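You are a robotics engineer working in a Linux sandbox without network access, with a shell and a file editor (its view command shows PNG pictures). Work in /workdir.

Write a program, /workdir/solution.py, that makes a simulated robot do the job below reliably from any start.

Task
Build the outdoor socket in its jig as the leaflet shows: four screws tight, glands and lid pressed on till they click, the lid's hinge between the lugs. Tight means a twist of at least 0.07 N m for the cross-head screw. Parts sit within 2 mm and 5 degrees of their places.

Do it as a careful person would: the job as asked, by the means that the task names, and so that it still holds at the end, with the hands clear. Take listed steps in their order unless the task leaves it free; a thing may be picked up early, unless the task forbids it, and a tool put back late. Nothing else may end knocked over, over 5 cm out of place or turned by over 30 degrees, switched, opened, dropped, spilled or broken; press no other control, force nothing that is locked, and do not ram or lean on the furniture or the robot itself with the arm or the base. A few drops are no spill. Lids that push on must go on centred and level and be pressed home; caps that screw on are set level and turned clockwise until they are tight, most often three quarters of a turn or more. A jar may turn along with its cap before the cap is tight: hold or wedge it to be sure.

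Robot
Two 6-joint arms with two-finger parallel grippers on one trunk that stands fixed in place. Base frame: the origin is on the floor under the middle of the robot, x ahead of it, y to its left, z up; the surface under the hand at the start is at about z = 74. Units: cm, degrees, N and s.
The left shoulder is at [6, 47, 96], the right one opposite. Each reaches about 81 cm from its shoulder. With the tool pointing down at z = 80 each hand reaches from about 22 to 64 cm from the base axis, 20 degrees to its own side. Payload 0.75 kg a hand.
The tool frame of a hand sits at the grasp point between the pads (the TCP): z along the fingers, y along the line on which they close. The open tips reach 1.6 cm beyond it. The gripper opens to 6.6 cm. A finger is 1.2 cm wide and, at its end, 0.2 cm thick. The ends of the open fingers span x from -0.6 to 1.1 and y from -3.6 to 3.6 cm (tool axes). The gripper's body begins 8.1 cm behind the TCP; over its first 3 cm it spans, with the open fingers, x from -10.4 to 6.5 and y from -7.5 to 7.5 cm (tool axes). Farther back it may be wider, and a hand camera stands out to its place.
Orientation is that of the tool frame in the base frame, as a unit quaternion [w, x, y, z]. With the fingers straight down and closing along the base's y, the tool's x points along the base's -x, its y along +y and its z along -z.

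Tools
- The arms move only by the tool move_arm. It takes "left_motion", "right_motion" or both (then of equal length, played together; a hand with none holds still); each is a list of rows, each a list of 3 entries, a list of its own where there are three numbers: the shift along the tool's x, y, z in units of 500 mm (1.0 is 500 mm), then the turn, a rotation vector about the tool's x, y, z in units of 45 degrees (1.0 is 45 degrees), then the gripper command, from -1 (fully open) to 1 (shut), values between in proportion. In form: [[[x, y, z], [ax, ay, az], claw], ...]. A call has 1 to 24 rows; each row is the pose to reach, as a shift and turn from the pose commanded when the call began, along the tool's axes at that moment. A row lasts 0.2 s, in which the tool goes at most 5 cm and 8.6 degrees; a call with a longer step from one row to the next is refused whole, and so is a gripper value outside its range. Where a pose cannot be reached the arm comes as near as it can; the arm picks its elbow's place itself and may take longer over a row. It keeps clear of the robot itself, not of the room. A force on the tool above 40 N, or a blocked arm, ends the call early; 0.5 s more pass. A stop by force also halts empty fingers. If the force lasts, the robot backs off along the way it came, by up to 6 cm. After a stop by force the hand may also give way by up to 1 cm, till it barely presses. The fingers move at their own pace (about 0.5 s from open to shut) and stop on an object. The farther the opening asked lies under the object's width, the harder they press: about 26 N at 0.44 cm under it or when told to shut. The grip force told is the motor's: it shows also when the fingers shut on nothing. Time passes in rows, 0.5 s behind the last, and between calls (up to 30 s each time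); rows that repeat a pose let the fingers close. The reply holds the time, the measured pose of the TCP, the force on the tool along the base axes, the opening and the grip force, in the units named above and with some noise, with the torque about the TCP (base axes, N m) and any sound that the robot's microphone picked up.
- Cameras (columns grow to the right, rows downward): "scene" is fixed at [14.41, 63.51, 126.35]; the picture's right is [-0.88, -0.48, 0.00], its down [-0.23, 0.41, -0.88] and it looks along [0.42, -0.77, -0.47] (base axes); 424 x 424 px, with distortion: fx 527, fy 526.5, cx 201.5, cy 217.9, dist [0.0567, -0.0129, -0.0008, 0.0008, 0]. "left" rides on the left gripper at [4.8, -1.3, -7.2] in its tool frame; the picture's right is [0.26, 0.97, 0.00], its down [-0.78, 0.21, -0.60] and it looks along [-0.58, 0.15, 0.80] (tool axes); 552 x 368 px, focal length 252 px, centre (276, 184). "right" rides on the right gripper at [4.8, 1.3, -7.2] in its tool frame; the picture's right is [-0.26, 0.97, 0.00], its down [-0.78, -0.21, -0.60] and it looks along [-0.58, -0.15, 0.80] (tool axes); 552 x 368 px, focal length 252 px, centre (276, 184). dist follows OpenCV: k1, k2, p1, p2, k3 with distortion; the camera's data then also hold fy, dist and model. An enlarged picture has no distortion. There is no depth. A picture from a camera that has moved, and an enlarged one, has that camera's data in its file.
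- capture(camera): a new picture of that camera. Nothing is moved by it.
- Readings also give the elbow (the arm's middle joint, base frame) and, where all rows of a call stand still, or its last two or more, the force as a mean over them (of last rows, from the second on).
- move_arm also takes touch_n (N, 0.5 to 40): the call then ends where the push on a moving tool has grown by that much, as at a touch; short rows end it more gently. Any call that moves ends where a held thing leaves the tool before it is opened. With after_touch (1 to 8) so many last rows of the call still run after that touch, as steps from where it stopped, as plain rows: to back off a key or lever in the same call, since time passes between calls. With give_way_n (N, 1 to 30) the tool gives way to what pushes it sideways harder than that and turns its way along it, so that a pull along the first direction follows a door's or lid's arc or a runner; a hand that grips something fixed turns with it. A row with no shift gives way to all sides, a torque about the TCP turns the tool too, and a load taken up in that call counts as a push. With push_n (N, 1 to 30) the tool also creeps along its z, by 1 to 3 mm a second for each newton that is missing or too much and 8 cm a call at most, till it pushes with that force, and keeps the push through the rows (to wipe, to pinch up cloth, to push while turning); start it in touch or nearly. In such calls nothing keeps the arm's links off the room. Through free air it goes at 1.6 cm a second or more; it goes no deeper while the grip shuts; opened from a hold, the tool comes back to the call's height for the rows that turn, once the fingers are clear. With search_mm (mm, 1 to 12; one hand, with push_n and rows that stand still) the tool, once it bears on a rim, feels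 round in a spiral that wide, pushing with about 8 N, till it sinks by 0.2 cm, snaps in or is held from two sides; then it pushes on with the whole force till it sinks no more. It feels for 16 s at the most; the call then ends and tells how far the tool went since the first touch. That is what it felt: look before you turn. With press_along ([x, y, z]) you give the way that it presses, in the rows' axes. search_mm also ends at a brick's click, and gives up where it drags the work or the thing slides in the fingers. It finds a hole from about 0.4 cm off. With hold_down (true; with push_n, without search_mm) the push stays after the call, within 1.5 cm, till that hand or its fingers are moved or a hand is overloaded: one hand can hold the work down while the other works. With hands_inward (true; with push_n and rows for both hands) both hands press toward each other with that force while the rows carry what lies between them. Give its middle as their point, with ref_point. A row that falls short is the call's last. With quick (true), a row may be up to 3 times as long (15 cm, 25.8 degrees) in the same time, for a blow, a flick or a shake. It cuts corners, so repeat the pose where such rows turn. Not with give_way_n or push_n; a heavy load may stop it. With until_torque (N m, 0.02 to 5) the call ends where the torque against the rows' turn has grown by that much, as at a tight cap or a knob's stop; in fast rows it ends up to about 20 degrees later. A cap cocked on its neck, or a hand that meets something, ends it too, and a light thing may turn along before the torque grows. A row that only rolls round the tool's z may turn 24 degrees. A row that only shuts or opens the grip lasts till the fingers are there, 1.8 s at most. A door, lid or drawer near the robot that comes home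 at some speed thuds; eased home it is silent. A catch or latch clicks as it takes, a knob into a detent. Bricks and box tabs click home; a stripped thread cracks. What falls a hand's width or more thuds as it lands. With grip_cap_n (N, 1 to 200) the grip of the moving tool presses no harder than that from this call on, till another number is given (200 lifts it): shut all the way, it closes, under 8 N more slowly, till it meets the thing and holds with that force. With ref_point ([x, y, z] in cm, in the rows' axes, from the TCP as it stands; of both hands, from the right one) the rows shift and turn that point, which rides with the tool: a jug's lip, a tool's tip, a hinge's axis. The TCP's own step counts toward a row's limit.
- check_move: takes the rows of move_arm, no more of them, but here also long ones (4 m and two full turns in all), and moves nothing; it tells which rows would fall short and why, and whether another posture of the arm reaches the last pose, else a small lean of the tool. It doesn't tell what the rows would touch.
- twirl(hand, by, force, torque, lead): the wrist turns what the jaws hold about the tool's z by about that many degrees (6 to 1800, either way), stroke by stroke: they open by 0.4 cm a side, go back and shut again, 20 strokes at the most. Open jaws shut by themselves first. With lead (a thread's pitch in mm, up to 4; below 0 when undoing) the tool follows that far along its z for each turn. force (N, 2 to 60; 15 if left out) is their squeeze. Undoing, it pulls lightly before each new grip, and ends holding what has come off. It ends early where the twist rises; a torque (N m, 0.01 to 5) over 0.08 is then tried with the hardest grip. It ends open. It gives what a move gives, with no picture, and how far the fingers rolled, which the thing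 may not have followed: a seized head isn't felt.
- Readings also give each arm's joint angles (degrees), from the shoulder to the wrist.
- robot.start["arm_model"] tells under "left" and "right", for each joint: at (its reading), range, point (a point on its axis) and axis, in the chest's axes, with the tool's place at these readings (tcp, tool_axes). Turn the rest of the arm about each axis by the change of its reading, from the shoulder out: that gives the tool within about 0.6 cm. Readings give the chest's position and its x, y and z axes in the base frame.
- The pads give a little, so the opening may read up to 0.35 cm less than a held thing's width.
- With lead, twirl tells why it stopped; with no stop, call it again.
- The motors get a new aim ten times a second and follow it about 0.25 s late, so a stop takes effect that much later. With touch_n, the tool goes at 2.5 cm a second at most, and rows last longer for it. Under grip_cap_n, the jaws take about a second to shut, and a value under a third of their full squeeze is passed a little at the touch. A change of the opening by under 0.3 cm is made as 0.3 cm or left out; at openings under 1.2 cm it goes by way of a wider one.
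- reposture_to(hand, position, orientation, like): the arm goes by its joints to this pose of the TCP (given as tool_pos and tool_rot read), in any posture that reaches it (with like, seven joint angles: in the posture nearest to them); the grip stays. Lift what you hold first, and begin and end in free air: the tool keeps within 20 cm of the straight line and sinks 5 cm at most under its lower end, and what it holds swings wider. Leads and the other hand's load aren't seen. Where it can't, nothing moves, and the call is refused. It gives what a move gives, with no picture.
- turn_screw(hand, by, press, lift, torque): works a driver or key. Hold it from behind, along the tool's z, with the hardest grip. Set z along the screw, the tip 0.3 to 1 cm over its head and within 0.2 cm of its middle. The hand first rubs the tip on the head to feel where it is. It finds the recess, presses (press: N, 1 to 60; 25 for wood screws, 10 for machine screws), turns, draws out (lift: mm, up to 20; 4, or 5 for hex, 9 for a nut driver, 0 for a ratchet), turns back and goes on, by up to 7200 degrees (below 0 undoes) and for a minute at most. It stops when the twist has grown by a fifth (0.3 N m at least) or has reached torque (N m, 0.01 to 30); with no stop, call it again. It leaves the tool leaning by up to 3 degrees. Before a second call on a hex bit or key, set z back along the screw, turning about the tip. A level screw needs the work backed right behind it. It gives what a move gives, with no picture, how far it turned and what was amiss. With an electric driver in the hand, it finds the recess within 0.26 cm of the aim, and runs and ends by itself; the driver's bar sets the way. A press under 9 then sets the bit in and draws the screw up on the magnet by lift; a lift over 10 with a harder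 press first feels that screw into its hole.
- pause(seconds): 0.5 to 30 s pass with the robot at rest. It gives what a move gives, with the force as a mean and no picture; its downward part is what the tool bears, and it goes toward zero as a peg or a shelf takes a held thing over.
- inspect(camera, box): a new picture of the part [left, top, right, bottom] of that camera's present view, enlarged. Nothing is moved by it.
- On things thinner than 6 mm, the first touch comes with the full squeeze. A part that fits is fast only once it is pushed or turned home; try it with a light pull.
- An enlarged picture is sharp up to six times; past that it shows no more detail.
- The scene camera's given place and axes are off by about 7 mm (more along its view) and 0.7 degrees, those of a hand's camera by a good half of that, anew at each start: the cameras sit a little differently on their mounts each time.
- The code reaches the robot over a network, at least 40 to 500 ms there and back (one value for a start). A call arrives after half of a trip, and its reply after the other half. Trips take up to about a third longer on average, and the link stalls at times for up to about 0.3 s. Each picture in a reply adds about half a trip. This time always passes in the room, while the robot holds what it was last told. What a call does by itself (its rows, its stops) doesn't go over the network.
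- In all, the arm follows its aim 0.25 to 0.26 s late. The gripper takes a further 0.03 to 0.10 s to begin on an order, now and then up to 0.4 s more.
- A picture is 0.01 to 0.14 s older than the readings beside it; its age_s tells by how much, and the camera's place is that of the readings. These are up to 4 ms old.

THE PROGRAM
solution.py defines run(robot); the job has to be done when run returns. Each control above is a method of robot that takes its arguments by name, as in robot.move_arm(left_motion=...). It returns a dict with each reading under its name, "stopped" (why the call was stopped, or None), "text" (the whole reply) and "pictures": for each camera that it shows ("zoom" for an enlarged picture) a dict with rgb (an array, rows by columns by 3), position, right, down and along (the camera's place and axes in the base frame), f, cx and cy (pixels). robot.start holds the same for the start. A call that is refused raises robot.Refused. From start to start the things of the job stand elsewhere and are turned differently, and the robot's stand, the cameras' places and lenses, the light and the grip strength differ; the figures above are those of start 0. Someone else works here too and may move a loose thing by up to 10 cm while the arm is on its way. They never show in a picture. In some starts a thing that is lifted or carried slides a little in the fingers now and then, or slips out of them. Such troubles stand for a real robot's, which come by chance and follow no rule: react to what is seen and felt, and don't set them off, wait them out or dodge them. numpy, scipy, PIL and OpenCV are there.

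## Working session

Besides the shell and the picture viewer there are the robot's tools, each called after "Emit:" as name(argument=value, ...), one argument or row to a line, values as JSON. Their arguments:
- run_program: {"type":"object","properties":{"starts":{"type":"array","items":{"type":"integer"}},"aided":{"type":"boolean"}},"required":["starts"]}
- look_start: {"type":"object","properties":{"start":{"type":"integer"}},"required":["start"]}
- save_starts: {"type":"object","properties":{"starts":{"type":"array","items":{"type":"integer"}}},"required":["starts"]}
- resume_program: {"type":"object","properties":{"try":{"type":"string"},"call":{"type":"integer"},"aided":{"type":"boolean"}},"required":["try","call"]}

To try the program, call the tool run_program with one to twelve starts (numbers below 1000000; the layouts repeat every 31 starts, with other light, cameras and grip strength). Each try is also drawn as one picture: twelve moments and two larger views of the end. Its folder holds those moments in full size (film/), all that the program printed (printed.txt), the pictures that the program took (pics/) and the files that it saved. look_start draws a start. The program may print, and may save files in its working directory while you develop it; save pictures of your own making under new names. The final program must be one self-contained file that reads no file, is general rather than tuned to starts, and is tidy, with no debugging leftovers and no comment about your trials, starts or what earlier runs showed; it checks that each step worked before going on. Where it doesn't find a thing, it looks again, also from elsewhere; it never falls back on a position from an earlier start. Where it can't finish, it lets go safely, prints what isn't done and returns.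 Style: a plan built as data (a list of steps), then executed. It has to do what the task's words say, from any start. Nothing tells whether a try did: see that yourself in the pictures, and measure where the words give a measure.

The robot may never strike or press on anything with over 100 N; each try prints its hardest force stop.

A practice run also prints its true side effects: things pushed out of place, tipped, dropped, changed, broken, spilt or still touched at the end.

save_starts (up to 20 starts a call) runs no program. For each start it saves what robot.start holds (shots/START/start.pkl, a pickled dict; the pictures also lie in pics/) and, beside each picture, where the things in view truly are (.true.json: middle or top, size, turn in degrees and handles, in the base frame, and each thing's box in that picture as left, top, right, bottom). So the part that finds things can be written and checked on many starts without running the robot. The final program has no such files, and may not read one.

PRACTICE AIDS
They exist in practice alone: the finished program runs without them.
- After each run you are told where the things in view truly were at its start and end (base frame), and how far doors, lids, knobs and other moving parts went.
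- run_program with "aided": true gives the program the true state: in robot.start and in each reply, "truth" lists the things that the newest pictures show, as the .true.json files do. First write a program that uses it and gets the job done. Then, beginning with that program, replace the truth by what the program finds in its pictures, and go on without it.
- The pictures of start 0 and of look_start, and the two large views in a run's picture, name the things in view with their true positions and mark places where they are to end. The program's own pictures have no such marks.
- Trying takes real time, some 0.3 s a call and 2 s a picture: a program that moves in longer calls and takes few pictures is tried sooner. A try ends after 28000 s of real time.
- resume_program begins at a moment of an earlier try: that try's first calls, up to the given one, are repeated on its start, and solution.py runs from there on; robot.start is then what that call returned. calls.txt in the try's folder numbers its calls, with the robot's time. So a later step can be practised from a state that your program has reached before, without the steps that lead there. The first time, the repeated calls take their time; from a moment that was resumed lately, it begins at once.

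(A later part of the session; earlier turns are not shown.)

Emit:
run_program(
  starts=[315,316,317,318,319,320,321,322,323,324,325,326],
  aided=true,
)

```text
start 315: the program ran to its end; ended at 1689 s after 1019 calls; force stops 0; side effects: none; picture: runs/082_start315/film.png
truly, at the start (base frame, cm): large socket box middle [51.6, 8.7, 76.5], turned -56.0 degrees; terminal strip middle [65.2, 6.3, 74.7], turned 146.0 degrees; large gasket middle [43.1, 23.2, 75.4], turned -85.0 degrees; large socket insert middle [49.7, 36.6, 76.2], turned -87.0 degrees; large cable gland middle [46.0, -24.7, 75.5], turned 92.0 degrees; large cable gland middle [46.2, -31.9, 75.5], turned 92.0 degrees; cross-head screw middle [41.7, -23.0, 75.2], turned 92.0 degrees; cross-head screw middle [41.8, -26.6, 75.2], turned 92.0 degrees; cross-head screw middle [41.9, -30.2, 75.2], turned 92.0 degrees; cross-head screw middle [42.0, -33.8, 75.2], turned 92.0 degrees; large socket lid middle [57.0, 23.2, 74.6], turned -174.0 degrees; electric cross screwdriver middle [59.8, -24.0, 89.9], turned -89.0 degrees; way bar (green end pushed in: it drives in; red: o middle [59.3, -24.0, 84.8], slid to 0.5 (shut -0.5, open 0.5); screw stand middle [44.1, -28.4, 74.6], turned -88.0 degrees; cross screwdriver middle [60.0, -32.4, 84.1], turned -89.0 degrees; gasket rest middle [43.1, 23.2, 74.6], turned -85.0 degrees
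truly, at the end (base frame, cm): large socket box middle [50.4, -5.0, 77.9], turned -90.0 degrees; terminal strip middle [50.4, -5.0, 76.4], turned 0.0 degrees; large gasket middle [50.4, -5.0, 80.5], turned -90.0 degrees; large socket insert middle [50.5, -5.0, 79.9], turned -90.0 degrees; large cable gland middle [50.4, -1.7, 77.3], turned -180.0 degrees; large cable gland middle [50.4, -8.3, 77.3], turned 0.0 degrees; cross-head screw middle [52.7, -2.7, 80.4], turned 170.0 degrees; cross-head screw middle [52.7, -7.3, 80.4], turned -124.0 degrees; cross-head screw middle [48.2, -2.7, 80.4], turned 154.0 degrees; cross-head screw middle [48.2, -7.3, 80.4], turned 159.0 degrees; large socket lid middle [50.4, -5.0, 81.6], turned -89.0 degrees; spring clip middle [45.4, 43.4, 77.7], turned -90.0 degrees; screw stand middle [44.0, -28.3, 74.6], turned -89.0 degrees; gasket rest middle [43.1, 23.2, 74.6], turned -85.0 degrees; electric cross screwdriver middle [59.6, -23.8, 89.9], turned -89.0 degrees; spring clip middle [45.4, 47.8, 77.7], turned -90.0 degrees
truly, parts that move: way bar (green end pushed in: it drives in; red: o slides from -5 (shut) to 5 (open) mm: 5 at the start, 5 to 5 on the way, 5 at the end; electric cross screwdriver shaft turns from 0 (shut) to 360 (open) degrees: -0 at the start, -9524 to 1.8 on the way, -9522.7 at the end
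TROUBLE in 6 press in the left gland : the right arm fell short of a pose
TROUBLE in 7 lay the gasket on the box : the gasket slipped out of the fingers
ALL DONE

start 316: the program ran to its end; ended at 1486 s after 919 calls; force stops 0; side effects: none; picture: runs/082_start316/film.png
truly, at the start (base frame, cm): large socket box middle [51.3, 11.2, 76.5], turned 176.0 degrees; terminal strip middle [39.4, 8.5, 74.7], turned -20.0 degrees; large gasket middle [35.2, 23.2, 75.4], turned -61.0 degrees; large socket insert middle [62.7, 8.0, 76.2], turned 77.0 degrees; large cable gland middle [40.0, -16.5, 75.5], turned 105.0 degrees; large cable gland middle [41.9, -23.4, 75.5], turned 105.0 degrees; cross-head screw middle [35.5, -15.8, 75.2], turned 105.0 degrees; cross-head screw middle [36.4, -19.3, 75.2], turned 105.0 degrees; cross-head screw middle [37.4, -22.8, 75.2], turned 105.0 degrees; cross-head screw middle [38.3, -26.2, 75.2], turned 105.0 degrees; large socket lid middle [61.5, 21.3, 74.6], turned 141.0 degrees; screw stand middle [39.1, -20.6, 74.6], turned -75.0 degrees; electric cross screwdriver middle [65.1, -25.2, 89.9], turned -120.0 degrees; cross screwdriver middle [61.0, -32.5, 84.1], turned -120.0 degrees; way bar (green end pushed in: it drives in; red: o middle [64.7, -25.0, 84.8], slid to 0.5 (shut -0.5, open 0.5); electric cross screwdriver shaft middle [65.2, -25.2, 79.5], turned to -0.0 degrees (shut 0.0, open 360.0)
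truly, at the end (base frame, cm): large socket box middle [50.4, -5.0, 77.9], turned -90.0 degrees; terminal strip middle [50.4, -5.0, 76.4], turned -180.0 degrees; large gasket middle [50.4, -5.0, 80.5], turned 90.0 degrees; large socket insert middle [50.5, -5.0, 79.9], turned -90.0 degrees; large cable gland middle [50.4, -1.8, 77.3], turned 180.0 degrees; large cable gland middle [50.4, -8.3, 77.3], turned 180.0 degrees; cross-head screw middle [52.7, -2.8, 80.4], turned -100.0 degrees; cross-head screw middle [52.6, -7.3, 80.4], turned -124.0 degrees; cross-head screw middle [48.1, -2.8, 80.4], turned 145.0 degrees; cross-head screw middle [48.1, -7.3, 80.4], turned 159.0 degrees; large socket lid middle [50.4, -5.0, 81.6], turned -89.0 degrees; gasket rest middle [35.1, 23.3, 74.6], turned -61.0 degrees; screw stand middle [39.3, -20.4, 74.6], turned -75.0 degrees; spring clip middle [45.4, 43.4, 77.7], turned -90.0 degrees; spring clip middle [45.4, 47.8, 77.7], turned -90.0 degrees; cross screwdriver middle [61.0, -32.4, 84.1], turned -120.0 degrees
truly, parts that move: way bar (green end pushed in: it drives in; red: o slides from -5 (shut) to 5 (open) mm: 5 at the start, 5 to 5 on the way, 5 at the end; electric cross screwdriver shaft turns from 0 (shut) to 360 (open) degrees: -0 at the start, -9401.2 to -0 on the way, -9400.5 at the end
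ALL DONE

start 317: the program ran to its end; ended at 1831 s after 990 calls; force stops 0; side effects: none; picture: runs/082_start317/film.png
truly, at the start (base frame, cm): large socket box middle [46.7, 11.4, 76.5], turned -57.0 degrees; terminal strip middle [32.0, 15.6, 74.7], turned -89.0 degrees; large gasket middle [37.9, 23.6, 75.4], turned -89.0 degrees; large socket insert middle [58.7, -6.4, 76.3], turned 58.0 degrees; large cable gland middle [41.8, -17.9, 75.5], turned 60.0 degrees; large cable gland middle [38.2, -24.2, 75.5], turned 60.0 degrees; cross-head screw middle [39.1, -14.3, 75.2], turned 60.0 degrees; cross-head screw middle [37.3, -17.4, 75.2], turned 60.0 degrees; cross-head screw middle [35.5, -20.5, 75.2], turned 60.0 degrees; cross-head screw middle [33.6, -23.6, 75.2], turned 60.0 degrees; large socket lid middle [48.4, 24.6, 74.6], turned -127.0 degrees; screw stand middle [38.2, -20.1, 74.6], turned -120.0 degrees; gasket rest middle [37.9, 23.6, 74.6], turned -89.0 degrees; electric cross screwdriver middle [59.7, -25.3, 89.9], turned -68.0 degrees; way bar (green end pushed in: it drives in; red: o middle [59.3, -25.5, 84.8], slid to 0.5 (shut -0.5, open 0.5); electric cross screwdriver shaft middle [59.7, -25.3, 79.5], turned to -0.0 degrees (shut 0.0, open 360.0)
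truly, at the end (base frame, cm): large socket box middle [50.4, -5.0, 77.9], turned -90.0 degrees; terminal strip middle [50.4, -5.0, 76.4], turned 180.0 degrees; large gasket middle [50.4, -5.1, 80.5], turned -180.0 degrees; large socket insert middle [50.5, -5.0, 79.9], turned -90.0 degrees; large cable gland middle [50.4, -1.8, 77.3], turned 0.0 degrees; large cable gland middle [50.4, -8.3, 77.3], turned -180.0 degrees; cross-head screw middle [52.7, -2.7, 80.4], turned -95.0 degrees; cross-head screw middle [52.7, -7.3, 80.4], turned -6.0 degrees; cross-head screw middle [48.1, -2.7, 80.4], turned 111.0 degrees; cross-head screw middle [48.1, -7.3, 80.4], turned 109.0 degrees; large socket lid middle [50.4, -5.0, 81.6], turned -90.0 degrees; gasket rest middle [37.9, 23.7, 74.6], turned -89.0 degrees; screw stand middle [38.4, -19.6, 74.6], turned -121.0 degrees; electric cross screwdriver middle [59.9, -25.4, 89.9], turned -84.0 degrees; spring clip middle [45.4, 43.4, 77.7], turned -90.0 degrees; spring clip middle [45.4, 47.8, 77.7], turned -90.0 degrees
truly, parts that move: way bar (green end pushed in: it drives in; red: o slides from -5 (shut) to 5 (open) mm: 5 at the start, 5 to 5 on the way, 5 at the end; electric cross screwdriver shaft turns from 0 (shut) to 360 (open) degrees: -0 at the start, -9615.1 to 0.2 on the way, -9614 at the end
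ALL DONE

start 318: the program ran to its end; ended at 1462 s after 910 calls; force stops 0; side effects: none; picture: runs/082_start318/film.png
truly, at the start (base frame, cm): large socket box middle [31.9, 14.3, 76.5], turned 67.0 degrees; terminal strip middle [38.8, -10.5, 74.7], turned 63.0 degrees; large gasket middle [49.7, 27.6, 75.4], turned -81.0 degrees; large socket insert middle [49.4, 7.4, 76.2], turned -54.0 degrees; large cable gland middle [42.0, -23.4, 75.5], turned 108.0 degrees; large cable gland middle [44.2, -30.2, 75.5], turned 108.0 degrees; cross-head screw middle [37.4, -22.9, 75.2], turned 108.0 degrees; cross-head screw middle [38.5, -26.4, 75.2], turned 108.0 degrees; cross-head screw middle [39.6, -29.8, 75.2], turned 108.0 degrees; cross-head screw middle [40.7, -33.2, 75.2], turned 108.0 degrees; large socket lid middle [61.0, 19.2, 74.6], turned -19.0 degrees; screw stand middle [41.2, -27.5, 74.6], turned -72.0 degrees; electric cross screwdriver middle [63.9, -22.3, 89.9], turned -76.0 degrees; way bar (green end pushed in: it drives in; red: o middle [63.5, -22.4, 84.8], slid to 0.5 (shut -0.5, open 0.5); gasket rest middle [49.7, 27.6, 74.6], turned -81.0 degrees; electric cross screwdriver shaft middle [64.0, -22.2, 79.5], turned to -0.0 degrees (shut 0.0, open 360.0)
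truly, at the end (base frame, cm): large socket box middle [55.4, -10.0, 77.9], turned -90.0 degrees; terminal strip middle [55.4, -10.1, 76.4], turned -179.0 degrees; large gasket middle [55.4, -10.0, 80.5], turned -90.0 degrees; large socket insert middle [55.5, -10.0, 79.9], turned -90.0 degrees; large cable gland middle [55.4, -6.8, 77.3], turned 180.0 degrees; large cable gland middle [55.4, -13.3, 77.3], turned 0.0 degrees; cross-head screw middle [57.7, -7.7, 80.4], turned 169.0 degrees; cross-head screw middle [57.7, -12.3, 80.4], turned 139.0 degrees; cross-head screw middle [53.1, -7.7, 80.4], turned 165.0 degrees; cross-head screw middle [53.1, -12.3, 80.4], turned 83.0 degrees; large socket lid middle [55.4, -10.0, 81.6], turned -89.0 degrees; screw stand middle [41.0, -27.4, 74.6], turned -73.0 degrees; spring clip middle [50.4, 38.4, 77.7], turned -90.0 degrees; spring clip middle [50.4, 42.8, 77.7], turned -90.0 degrees; gasket rest middle [49.7, 27.7, 74.6], turned -81.0 degrees; electric cross screwdriver middle [64.3, -22.4, 89.9], turned -87.0 degrees
truly, parts that move: way bar (green end pushed in: it drives in; red: o slides from -5 (shut) to 5 (open) mm: 5 at the start, 5 to 5 on the way, 5 at the end; electric cross screwdriver shaft turns from 0 (shut) to 360 (open) degrees: -0 at the start, -9473.1 to 0.4 on the way, -9472.5 at the end
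ALL DONE

start 319: the program ran to its end; ended at 1506 s after 921 calls; force stops 0; side effects: none; picture: runs/082_start319/film.png
truly, at the start (base frame, cm): large socket box middle [41.6, 6.7, 76.5], turned -118.0 degrees; terminal strip middle [46.5, 25.5, 74.7], turned -41.0 degrees; large gasket middle [55.6, 13.3, 75.4], turned -114.0 degrees; large socket insert middle [34.9, -15.0, 76.2], turned 78.0 degrees; large cable gland middle [43.4, -31.7, 75.5], turned 57.0 degrees; large cable gland middle [39.5, -37.7, 75.5], turned 57.0 degrees; cross-head screw middle [40.9, -27.8, 75.2], turned 57.0 degrees; cross-head screw middle [38.9, -30.9, 75.2], turned 57.0 degrees; cross-head screw middle [37.0, -33.9, 75.2], turned 57.0 degrees; cross-head screw middle [35.0, -36.9, 75.2], turned 57.0 degrees; large socket lid middle [59.2, -4.6, 74.6], turned 54.0 degrees; electric cross screwdriver middle [57.5, -32.9, 89.9], turned -88.0 degrees; way bar (green end pushed in: it drives in; red: o middle [57.0, -32.9, 84.8], slid to 0.5 (shut -0.5, open 0.5); cross screwdriver middle [57.8, -41.2, 84.1], turned -88.0 degrees; electric cross screwdriver shaft middle [57.5, -32.9, 79.5], turned to -0.0 degrees (shut 0.0, open 360.0); screw stand middle [39.7, -33.6, 74.6], turned -123.0 degrees
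truly, at the end (base frame, cm): large socket box middle [50.4, -15.0, 77.9], turned 89.0 degrees; terminal strip middle [50.4, -15.0, 76.4], turned -1.0 degrees; large gasket middle [50.4, -15.0, 80.5], turned -91.0 degrees; large socket insert middle [50.5, -15.0, 79.9], turned -91.0 degrees; large cable gland middle [50.5, -11.7, 77.3], turned -1.0 degrees; large cable gland middle [50.4, -18.3, 77.3], turned 179.0 degrees; cross-head screw middle [52.7, -12.8, 80.4], turned -167.0 degrees; cross-head screw middle [52.7, -17.3, 80.4], turned 60.0 degrees; cross-head screw middle [48.2, -12.7, 80.4], turned -57.0 degrees; cross-head screw middle [48.1, -17.3, 80.4], turned 65.0 degrees; large socket lid middle [50.4, -15.0, 81.6], turned -93.0 degrees; spring clip middle [45.4, 33.4, 77.7], turned -90.0 degrees; screw stand middle [40.2, -33.1, 74.6], turned -124.0 degrees; electric cross screwdriver middle [57.7, -32.9, 89.9], turned -103.0 degrees; spring clip middle [45.4, 37.8, 77.7], turned -90.0 degrees; pillar thumb nut middle [45.4, 42.2, 76.7], turned 90.0 degrees
truly, parts that move: way bar (green end pushed in: it drives in; red: o slides from -5 (shut) to 5 (open) mm: 5 at the start, 5 to 5 on the way, 5 at the end; electric cross screwdriver shaft turns from 0 (shut) to 360 (open) degrees: -0 at the start, -9422.9 to -0 on the way, -9418.6 at the end
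ALL DONE

start 320: the program ran to its end; ended at 1680 s after 948 calls; force stops 0; side effects: none; picture: runs/082_start320/film.png
truly, at the start (base frame, cm): large socket box middle [33.5, -5.6, 76.5], turned 41.0 degrees; terminal strip middle [61.4, 1.9, 74.7], turned -78.0 degrees; large gasket middle [43.7, 33.1, 75.4], turned -89.0 degrees; large socket insert middle [52.3, 8.3, 76.2], turned 1.0 degrees; large cable gland middle [51.5, -21.2, 75.5], turned 88.0 degrees; large cable gland middle [51.2, -28.4, 75.5], turned 88.0 degrees; large socket lid middle [60.2, 26.1, 74.6], turned -86.0 degrees; electric cross screwdriver middle [61.1, -21.2, 89.9], turned -96.0 degrees; way bar (green end pushed in: it drives in; red: o middle [60.6, -21.1, 84.8], slid to 0.5 (shut -0.5, open 0.5); cross screwdriver middle [60.3, -29.5, 84.1], turned -96.0 degrees; screw stand middle [49.3, -24.8, 74.6], turned -92.0 degrees; gasket rest middle [43.7, 33.1, 74.6], turned -89.0 degrees; electric cross screwdriver shaft middle [61.1, -21.2, 79.5], turned to -0.0 degrees (shut 0.0, open 360.0)
truly, at the end (base frame, cm): large socket box middle [50.4, -5.0, 77.9], turned 90.0 degrees; terminal strip middle [50.4, -5.0, 76.4], turned 179.0 degrees; large gasket middle [50.5, -5.0, 80.5], turned -90.0 degrees; large socket insert middle [50.6, -5.0, 79.9], turned -90.0 degrees; large cable gland middle [50.5, -1.8, 77.3], turned 0.0 degrees; large cable gland middle [50.4, -8.3, 77.3], turned 0.0 degrees; cross-head screw middle [52.7, -2.8, 80.4], turned -60.0 degrees; cross-head screw middle [52.7, -7.3, 80.4], turned -17.0 degrees; cross-head screw middle [48.2, -2.7, 80.4], turned 2.0 degrees; cross-head screw middle [48.1, -7.3, 80.4],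 turned -90.0 degrees; large socket lid middle [50.4, -5.0, 81.6], turned -90.0 degrees; gasket rest middle [43.6, 33.1, 74.6], turned -89.0 degrees; spring clip middle [45.4, 43.4, 77.7], turned -90.0 degrees; spring clip middle [45.4, 47.8, 77.7], turned -90.0 degrees; electric cross screwdriver middle [61.0, -20.9, 89.9], turned -96.0 degrees; cross screwdriver middle [60.3, -29.5, 84.1], turned -94.0 degrees
truly, parts that move: way bar (green end pushed in: it drives in; red: o slides from -5 (shut) to 5 (open) mm: 5 at the start, 5 to 5 on the way, 5 at the end; electric cross screwdriver shaft turns from 0 (shut) to 360 (open) degrees: -0 at the start, -9635 to 2 on the way, -9634.4 at the end
ALL DONE

start 321: the program ran to its end; ended at 1496 s after 880 calls; force stops 0; side effects: none; picture: runs/082_start321/film.png
truly, at the start (base frame, cm): large socket box middle [48.7, 5.1, 76.5], turned -105.0 degrees; terminal strip middle [37.7, 18.6, 74.7], turned 130.0 degrees; large gasket middle [47.0, 23.8, 75.4], turned -66.0 degrees; large socket insert middle [39.4, -22.7, 76.2], turned -21.0 degrees; large cable gland middle [54.1, -24.4, 75.5], turned 87.0 degrees; large cable gland middle [53.7, -31.5, 75.5], turned 87.0 degrees; cross-head screw middle [50.0, -22.3, 75.2], turned 87.0 degrees; cross-head screw middle [49.8, -25.9, 75.2], turned 87.0 degrees; cross-head screw middle [49.6, -29.5, 75.2], turned 87.0 degrees; cross-head screw middle [49.4, -33.1, 75.2], turned 87.0 degrees; large socket lid middle [59.5, 15.1, 74.6], turned 176.0 degrees; electric cross screwdriver middle [62.1, -27.5, 89.9], turned -90.0 degrees; way bar (green end pushed in: it drives in; red: o middle [61.6, -27.5, 84.8], slid to 0.5 (shut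 -0.5, open 0.5); cross screwdriver middle [62.2, -35.8, 84.1], turned -90.0 degrees; screw stand middle [51.9, -27.9, 74.6], turned -93.0 degrees; gasket rest middle [47.0, 23.8, 74.6], turned -66.0 degrees
truly, at the end (base frame, cm): large socket box middle [50.4, -10.0, 77.9], turned -90.0 degrees; terminal strip middle [50.3, -10.0, 76.4], turned 1.0 degrees; large gasket middle [50.4, -10.0, 80.5], turned -90.0 degrees; large socket insert middle [50.5, -10.0, 79.9], turned -90.0 degrees; large cable gland middle [50.4, -6.8, 77.3], turned 0.0 degrees; large cable gland middle [50.4, -13.3, 77.3], turned 0.0 degrees; cross-head screw middle [52.7, -7.8, 80.4], turned -98.0 degrees; cross-head screw middle [52.7, -12.3, 80.4], turned -64.0 degrees; cross-head screw middle [48.1, -7.7, 80.4], turned -131.0 degrees; cross-head screw middle [48.1, -12.3, 80.4], turned -115.0 degrees; large socket lid middle [50.4, -10.0, 81.6], turned -90.0 degrees; spring clip middle [45.4, 38.4, 77.7], turned -90.0 degrees; spring clip middle [45.4, 42.8, 77.7], turned -90.0 degrees; gasket rest middle [46.9, 23.9, 74.6], turned -67.0 degrees; pillar thumb nut middle [45.4, 47.2, 76.7], turned 90.0 degrees; electric cross screwdriver middle [62.3, -27.3, 89.9], turned -93.0 degrees
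truly, parts that move: way bar (green end pushed in: it drives in; red: o slides from -5 (shut) to 5 (open) mm: 5 at the start, 5 to 5 on the way, 5 at the end; electric cross screwdriver shaft turns from 0 (shut) to 360 (open) degrees: -0 at the start, -9497.7 to -0 on the way, -9494.5 at the end
ALL DONE

start 322: the program ran to its end; ended at 1667 s after 1012 calls; force stops 0; side effects: none; picture: runs/082_start322/film.png
truly, at the start (base frame, cm): large socket box middle [38.4, -6.4, 76.5], turned -95.0 degrees; terminal strip middle [57.0, 5.2, 74.7], turned -121.0 degrees; large gasket middle [36.1, 21.7, 75.4], turned -87.0 degrees; large socket insert middle [38.8, 9.2, 76.2], turned -34.0 degrees; large cable gland middle [50.4, -20.4, 75.5], turned 85.0 degrees; large cable gland middle [49.7, -27.6, 75.5], turned 85.0 degrees; cross-head screw middle [46.4, -18.2, 75.2], turned 85.0 degrees; cross-head screw middle [46.0, -21.8, 75.2], turned 85.0 degrees; cross-head screw middle [45.7, -25.4, 75.2], turned 85.0 degrees; cross-head screw middle [45.4, -29.0, 75.2], turned 85.0 degrees; large socket lid middle [48.8, 25.8, 74.6], turned -80.0 degrees; electric cross screwdriver middle [60.2, -22.3, 89.9], turned -96.0 degrees; way bar (green end pushed in: it drives in; red: o middle [59.8, -22.3, 84.8], slid to 0.5 (shut -0.5, open 0.5); cross screwdriver middle [59.4, -30.6, 84.1], turned -96.0 degrees; screw stand middle [48.1, -23.9, 74.6], turned -95.0 degrees; tool block middle [59.9, -26.6, 77.5], turned -96.0 degrees
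truly, at the end (base frame, cm): large socket box middle [50.5, -5.0, 77.9], turned -90.0 degrees; terminal strip middle [50.4, -5.0, 76.4], turned 180.0 degrees; large gasket middle [50.4, -5.0, 80.5], turned -90.0 degrees; large socket insert middle [50.6, -5.0, 79.9], turned -90.0 degrees; large cable gland middle [50.5, -1.7, 77.3], turned 0.0 degrees; large cable gland middle [50.5, -8.2, 77.3], turned 0.0 degrees; cross-head screw middle [52.7, -2.7, 80.4], turned -72.0 degrees; cross-head screw middle [52.7, -7.2, 80.4], turned -17.0 degrees; cross-head screw middle [48.2, -2.7, 80.4], turned 11.0 degrees; cross-head screw middle [48.2, -7.2, 80.4], turned -44.0 degrees; large socket lid middle [50.4, -5.0, 81.6], turned -91.0 degrees; gasket rest middle [36.1, 21.8, 74.6], turned -87.0 degrees; spring clip middle [45.4, 43.4, 77.7], turned -90.0 degrees; electric cross screwdriver middle [60.0, -22.2, 89.9], turned -96.0 degrees; cross screwdriver middle [59.2, -30.6, 84.1], turned -95.0 degrees; spring clip middle [45.4, 47.8, 77.7], turned -90.0 degrees
truly, parts that move: way bar (green end pushed in: it drives in; red: o slides from -5 (shut) to 5 (open) mm: 5 at the start, 5 to 5 on the way, 5 at the end; electric cross screwdriver shaft turns from 0 (shut) to 360 (open) degrees: -0 at the start, -9627.9 to -0 on the way, -9627.9 at the end
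ALL DONE

start 323: the program ran to its end; ended at 1476 s after 933 calls; force stops 0; side effects: none; picture: runs/082_start323/film.png
truly, at the start (base frame, cm): large socket box middle [50.4, 9.2, 76.5], turned -70.0 degrees; terminal strip middle [34.0, 29.6, 74.7], turned -116.0 degrees; large gasket middle [39.8, 19.0, 75.4], turned -82.0 degrees; large socket insert middle [38.8, 6.7, 76.2], turned 143.0 degrees; large cable gland middle [47.0, -19.9, 75.5], turned 86.0 degrees; large cable gland middle [46.5, -27.0, 75.5], turned 86.0 degrees; cross-head screw middle [42.9, -17.8, 75.2], turned 86.0 degrees; cross-head screw middle [42.7, -21.3, 75.2], turned 86.0 degrees; cross-head screw middle [42.4, -24.9, 75.2], turned 86.0 degrees; cross-head screw middle [42.2, -28.5, 75.2], turned 86.0 degrees; large socket lid middle [62.4, 15.6, 74.6], turned 136.0 degrees; electric cross screwdriver middle [61.2, -19.1, 89.9], turned -90.0 degrees; gasket rest middle [39.8, 19.0, 74.6], turned -82.0 degrees; screw stand middle [44.7, -23.4, 74.6], turned -94.0 degrees; way bar (green end pushed in: it drives in; red: o middle [60.7, -19.1, 84.8], slid to 0.5 (shut -0.5, open 0.5); cross screwdriver middle [61.3, -27.4, 84.1], turned -90.0 degrees
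truly, at the end (base frame, cm): large socket box middle [50.4, -5.0, 77.9], turned 91.0 degrees; terminal strip middle [50.4, -5.0, 76.4], turned -179.0 degrees; large gasket middle [50.4, -5.0, 80.5], turned 0.0 degrees; large socket insert middle [50.6, -5.0, 79.9], turned -90.0 degrees; large cable gland middle [50.4, -1.7, 77.3], turned 1.0 degrees; large cable gland middle [50.5, -8.2, 77.3], turned 1.0 degrees; cross-head screw middle [52.7, -2.7, 80.4], turned 180.0 degrees; cross-head screw middle [52.7, -7.2, 80.4], turned -109.0 degrees; cross-head screw middle [48.1, -2.7, 80.4], turned 158.0 degrees; cross-head screw middle [48.2, -7.3, 80.4], turned -172.0 degrees; large socket lid middle [50.4, -5.0, 81.6], turned -89.0 degrees; gasket rest middle [39.7, 18.9, 74.6], turned -82.0 degrees; spring clip middle [45.4, 43.4, 77.7], turned -90.0 degrees; screw stand middle [44.9, -23.2, 74.6], turned -96.0 degrees; spring clip middle [45.4, 47.8, 77.7], turned -90.0 degrees; electric cross screwdriver middle [61.3, -19.1, 89.9], turned -90.0 degrees
truly, parts that move: way bar (green end pushed in: it drives in; red: o slides from -5 (shut) to 5 (open) mm: 5 at the start, 5 to 5 on the way, 5 at the end; electric cross screwdriver shaft turns from 0 (shut) to 360 (open) degrees: -0 at the start, -9388.3 to -0 on the way, -9387.7 at the end
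TROUBLE in 7 lay the gasket on the box : the gasket slipped out of the fingers
ALL DONE

start 324: the program ran to its end; ended at 2576 s after 1472 calls; force stops 0; side effects: none; picture: runs/082_start324/film.png
truly, at the start (base frame, cm): large socket box middle [37.6, 3.3, 76.5], turned 36.0 degrees; terminal strip middle [58.9, 5.9, 74.7], turned -68.0 degrees; large gasket middle [46.7, 27.0, 75.4], turned -81.0 degrees; large socket insert middle [39.5, 16.9, 76.2], turned 11.0 degrees; large cable gland middle [41.5, -18.2, 75.5], turned 64.0 degrees; large cable gland middle [38.3, -24.6, 75.5], turned 64.0 degrees; cross-head screw middle [38.5, -14.7, 75.2], turned 64.0 degrees; cross-head screw middle [36.9, -18.0, 75.2], turned 64.0 degrees; cross-head screw middle [35.3, -21.2, 75.2], turned 64.0 degrees; cross-head screw middle [33.8, -24.4, 75.2], turned 64.0 degrees; large socket lid middle [56.8, 17.1, 74.6], turned -67.0 degrees; screw stand middle [38.0, -20.6, 74.6], turned -116.0 degrees; electric cross screwdriver middle [62.0, -20.3, 89.9], turned -89.0 degrees; way bar (green end pushed in: it drives in; red: o middle [61.5, -20.3, 84.8], slid to 0.5 (shut -0.5, open 0.5); cross screwdriver middle [62.3, -28.6, 84.1], turned -89.0 degrees; gasket rest middle [46.7, 27.0, 74.6], turned -81.0 degrees
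truly, at the end (base frame, cm): large socket box middle [50.4, -5.0, 77.9], turned 91.0 degrees; terminal strip middle [50.3, -5.1, 76.4], turned -179.0 degrees; large gasket middle [50.4, -5.0, 80.5], turned -180.0 degrees; large socket insert middle [50.5, -5.1, 79.9], turned -90.0 degrees; large cable gland middle [50.3, -1.7, 77.3], turned 1.0 degrees; large cable gland middle [50.5, -8.3, 77.3], turned -179.0 degrees; cross-head screw middle [59.5, -9.4, 74.3], turned 34.0 degrees; cross-head screw middle [36.7, -18.0, 75.2], turned 63.0 degrees; cross-head screw middle [35.1, -21.2, 75.2], turned 63.0 degrees; cross-head screw middle [33.5, -24.4, 75.2], turned 63.0 degrees; large socket lid middle [56.8, 17.1, 74.6], turned -67.0 degrees; screw stand middle [37.9, -20.6, 74.6], turned -117.0 degrees; spring clip middle [45.4, 43.4, 77.7], turned -90.0 degrees; gasket rest middle [46.7, 27.0, 74.6], turned -81.0 degrees; spring clip middle [45.4, 47.8, 77.7], turned -90.0 degrees; electric cross screwdriver middle [62.3, -20.0, 89.9], turned -91.0 degrees
truly, parts that move: way bar (green end pushed in: it drives in; red: o slides from -5 (shut) to 5 (open) mm: 5 at the start, 5 to 5 on the way, 5 at the end; electric cross screwdriver shaft turns from 0 (shut) to 360 (open) degrees: -0 at the start, -364.4 to 0.8 on the way, -364.2 at the end
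TROUBLE in 9 stand screw 1 in its hole : the screw 1 slipped out of the fingers
TROUBLE in 9 stand screw 1 in its hole : no hand gets at screw 1
TROUBLE in 9 stand screw 1 in its hole : could not find the screw 1
TROUBLE in 9 stand screw 1 in its hole : there is no room to move the screw 1 to
TROUBLE in 9 stand screw 1 in its hole : the screw 1 does not show
TROUBLE in 9 stand screw 1 in its hole : there is no room to move the screw 1 to
TROUBLE in 9 stand screw 1 in its hole : there is no room to move the screw 1 to
TROUBLE in 9 stand screw 1 in its hole : there is no room to move the screw 1 to
TROUBLE in 9 stand screw 1 in its hole : there is no room to move the screw 1 to
TROUBLE in 9 stand screw 1 in its hole : the screw 1 does not show

start 325: the program ran to its end; ended at 1517 s after 862 calls; force stops 0; side effects: none; picture: runs/082_start325/film.png
truly, at the start (base frame, cm): large socket box middle [34.5, 2.6, 76.5], turned 46.0 degrees; terminal strip middle [56.9, 0.4, 74.7], turned 47.0 degrees; large gasket middle [44.5, 13.0, 75.4], turned -90.0 degrees; large socket insert middle [64.0, 25.2, 76.2], turned 179.0 degrees; large cable gland middle [41.9, -30.4, 75.5], turned 57.0 degrees; large cable gland middle [37.9, -36.5, 75.5], turned 57.0 degrees; cross-head screw middle [39.4, -26.6, 75.2], turned 57.0 degrees; cross-head screw middle [37.4, -29.6, 75.2], turned 57.0 degrees; cross-head screw middle [35.4, -32.6, 75.2], turned 57.0 degrees; cross-head screw middle [33.4, -35.7, 75.2], turned 57.0 degrees; large socket lid middle [55.0, 16.0, 74.6], turned 122.0 degrees; gasket rest middle [44.5, 13.0, 74.6], turned -90.0 degrees; electric cross screwdriver middle [58.1, -29.1, 89.9], turned -89.0 degrees; way bar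 (green end pushed in: it drives in; red: o middle [57.6, -29.1, 84.8], slid to 0.5 (shut -0.5, open 0.5); screw stand middle [38.2, -32.4, 74.6], turned -123.0 degrees; cross screwdriver middle [58.4, -37.5, 84.1], turned -89.0 degrees
truly, at the end (base frame, cm): large socket box middle [50.4, -15.0, 77.9], turned -90.0 degrees; terminal strip middle [50.3, -15.0, 76.4], turned 0.0 degrees; large gasket middle [50.4, -15.0, 80.5], turned -90.0 degrees; large socket insert middle [50.5, -15.0, 79.9], turned -90.0 degrees; large cable gland middle [50.3, -11.8, 77.3], turned -180.0 degrees; large cable gland middle [50.4, -18.3, 77.3], turned -180.0 degrees; cross-head screw middle [52.6, -12.7, 80.4], turned 152.0 degrees; cross-head screw middle [52.6, -17.3, 80.4], turned 169.0 degrees; cross-head screw middle [48.1, -12.8, 80.4], turned 49.0 degrees; cross-head screw middle [48.1, -17.3, 80.4], turned 45.0 degrees; large socket lid middle [50.3, -15.0, 81.6], turned -90.0 degrees; spring clip middle [45.4, 33.4, 77.7], turned -90.0 degrees; screw stand middle [38.2, -32.4, 74.6], turned -124.0 degrees; spring clip middle [45.4, 37.8, 77.7], turned -90.0 degrees; electric cross screwdriver middle [58.3, -29.2, 89.9], turned -95.0 degrees; pillar thumb nut middle [45.4, 42.2, 76.7], turned 90.0 degrees
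truly, parts that move: way bar (green end pushed in: it drives in; red: o slides from -5 (shut) to 5 (open) mm: 5 at the start, 5 to 5 on the way, 5 at the end; electric cross screwdriver shaft turns from 0 (shut) to 360 (open) degrees: -0 at the start, -9497.7 to 0.4 on the way, -9495.7 at the end
ALL DONE

start 326: the program ran to its end; ended at 2181 s after 1221 calls; force stops 5, the hardest at 44 N; side effects: os socket is still touched; os screw3 is still touched; picture: runs/082_start326/film.png
truly, at the start (base frame, cm): large socket box middle [30.8, 3.9, 76.5], turned 41.0 degrees; terminal strip middle [50.5, 17.3, 74.7], turned -91.0 degrees; large gasket middle [38.2, 30.4, 75.4], turned -73.0 degrees; large socket insert middle [59.6, -10.0, 76.2], turned 35.0 degrees; large cable gland middle [43.3, -19.3, 75.5], turned 69.0 degrees; large cable gland middle [40.7, -26.1, 75.5], turned 69.0 degrees; cross-head screw middle [40.0, -16.2, 75.2], turned 69.0 degrees; cross-head screw middle [38.7, -19.5, 75.2], turned 69.0 degrees; cross-head screw middle [37.4, -22.9, 75.2], turned 69.0 degrees; cross-head screw middle [36.2, -26.3, 75.2], turned 69.0 degrees; large socket lid middle [55.9, 9.6, 74.6], turned 80.0 degrees; gasket rest middle [38.2, 30.4, 74.6], turned -73.0 degrees; electric cross screwdriver middle [58.7, -22.6, 89.9], turned -78.0 degrees; screw stand middle [40.1, -22.1, 74.6], turned -111.0 degrees; way bar (green end pushed in: it drives in; red: o middle [58.2, -22.7, 84.8], slid to 0.5 (shut -0.5, open 0.5); spring clip middle [45.4, 43.4, 77.7], turned -90.0 degrees
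truly, at the end (base frame, cm): large socket box middle [50.4, -4.9, 77.9], turned -90.0 degrees; terminal strip middle [50.5, -5.0, 76.4], turned -1.0 degrees; large gasket middle [50.4, -4.9, 80.5], turned 90.0 degrees; large socket insert middle [50.5, -4.9, 79.9], turned -90.0 degrees; large cable gland middle [50.4, -1.7, 77.3], turned 0.0 degrees; large cable gland middle [50.4, -8.2, 77.3], turned -180.0 degrees; cross-head screw middle [52.7, -2.7, 80.8], turned 100.0 degrees; cross-head screw middle [52.7, -7.2, 80.8], turned 81.0 degrees; cross-head screw middle [48.2, -2.7, 80.8], turned -60.0 degrees; cross-head screw middle [49.9, -7.9, 81.4], turned 114.0 degrees; large socket lid middle [55.9, 9.6, 74.6], turned 80.0 degrees; way bar (green end pushed in: it drives in; red: o middle [58.3, -22.9, 84.8], slid to 0.5 (shut -0.5, open 0.5); electric cross screwdriver shaft middle [58.8, -22.8, 79.5], turned to -236.5 degrees (shut 0.0, open 360.0); electric cross screwdriver middle [58.8, -23.0, 89.9], turned -90.0 degrees; screw stand middle [39.1, -23.4, 74.6], turned -110.0 degrees; tool block middle [59.7, -26.9, 77.5], turned -78.0 degrees
truly, parts that move: way bar (green end pushed in: it drives in; red: o slides from -5 (shut) to 5 (open) mm: 5 at the start, 5 to 5 on the way, 5 at the end; electric cross screwdriver shaft turns from 0 (shut) to 360 (open) degrees: -0 at the start, -238.3 to 3.4 on the way, -236.5 at the end
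TROUBLE in 3 set the box into the jig : the box slipped out of the fingers
TROUBLE in 4 lay the terminal strip into its pocket : the terminal strip slipped out of the fingers
TROUBLE in 5 press in the right gland : there is no free way for the right arm
TROUBLE in 7 lay the gasket on the box : the gasket slipped out of the fingers
TROUBLE in 8 set the insert on the gasket : the insert slipped out of the fingers
TROUBLE in 8 set the insert on the gasket : the insert slipped out of the fingers
TROUBLE in 12 stand screw 4 in its hole : the screw 4 does not sit right
TROUBLE in 12 stand screw 4 in its hole : the screw 4 does not sit right
TROUBLE in 12 stand screw 4 in its hole : the right hand has met something
TROUBLE in 12 stand screw 4 in its hole : the right hand has met something
TROUBLE in 12 stand screw 4 in its hole : there is no place to put the screw 4 down
TROUBLE in 12 stand screw 4 in its hole : the right hand has met something
TROUBLE in 12 stand screw 4 in its hole : there is no place to put the screw 4 down
TROUBLE in 12 stand screw 4 in its hole : the right hand has met something
TROUBLE in 12 stand screw 4 in its hole : the right arm was stopped on its way: stopped in row 23 (right hand): the force on the tool passed its limit at 44 N (the readings are from after the stop); the commanded pose is now the measured one
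TROUBLE in 12 stand screw 4 in its hole : the right arm was stopped on its way: stopped in row 18 (right hand): the force on the tool passed its limit at 43 N (the readings are from after the stop); the commanded pose is now the measured one
```

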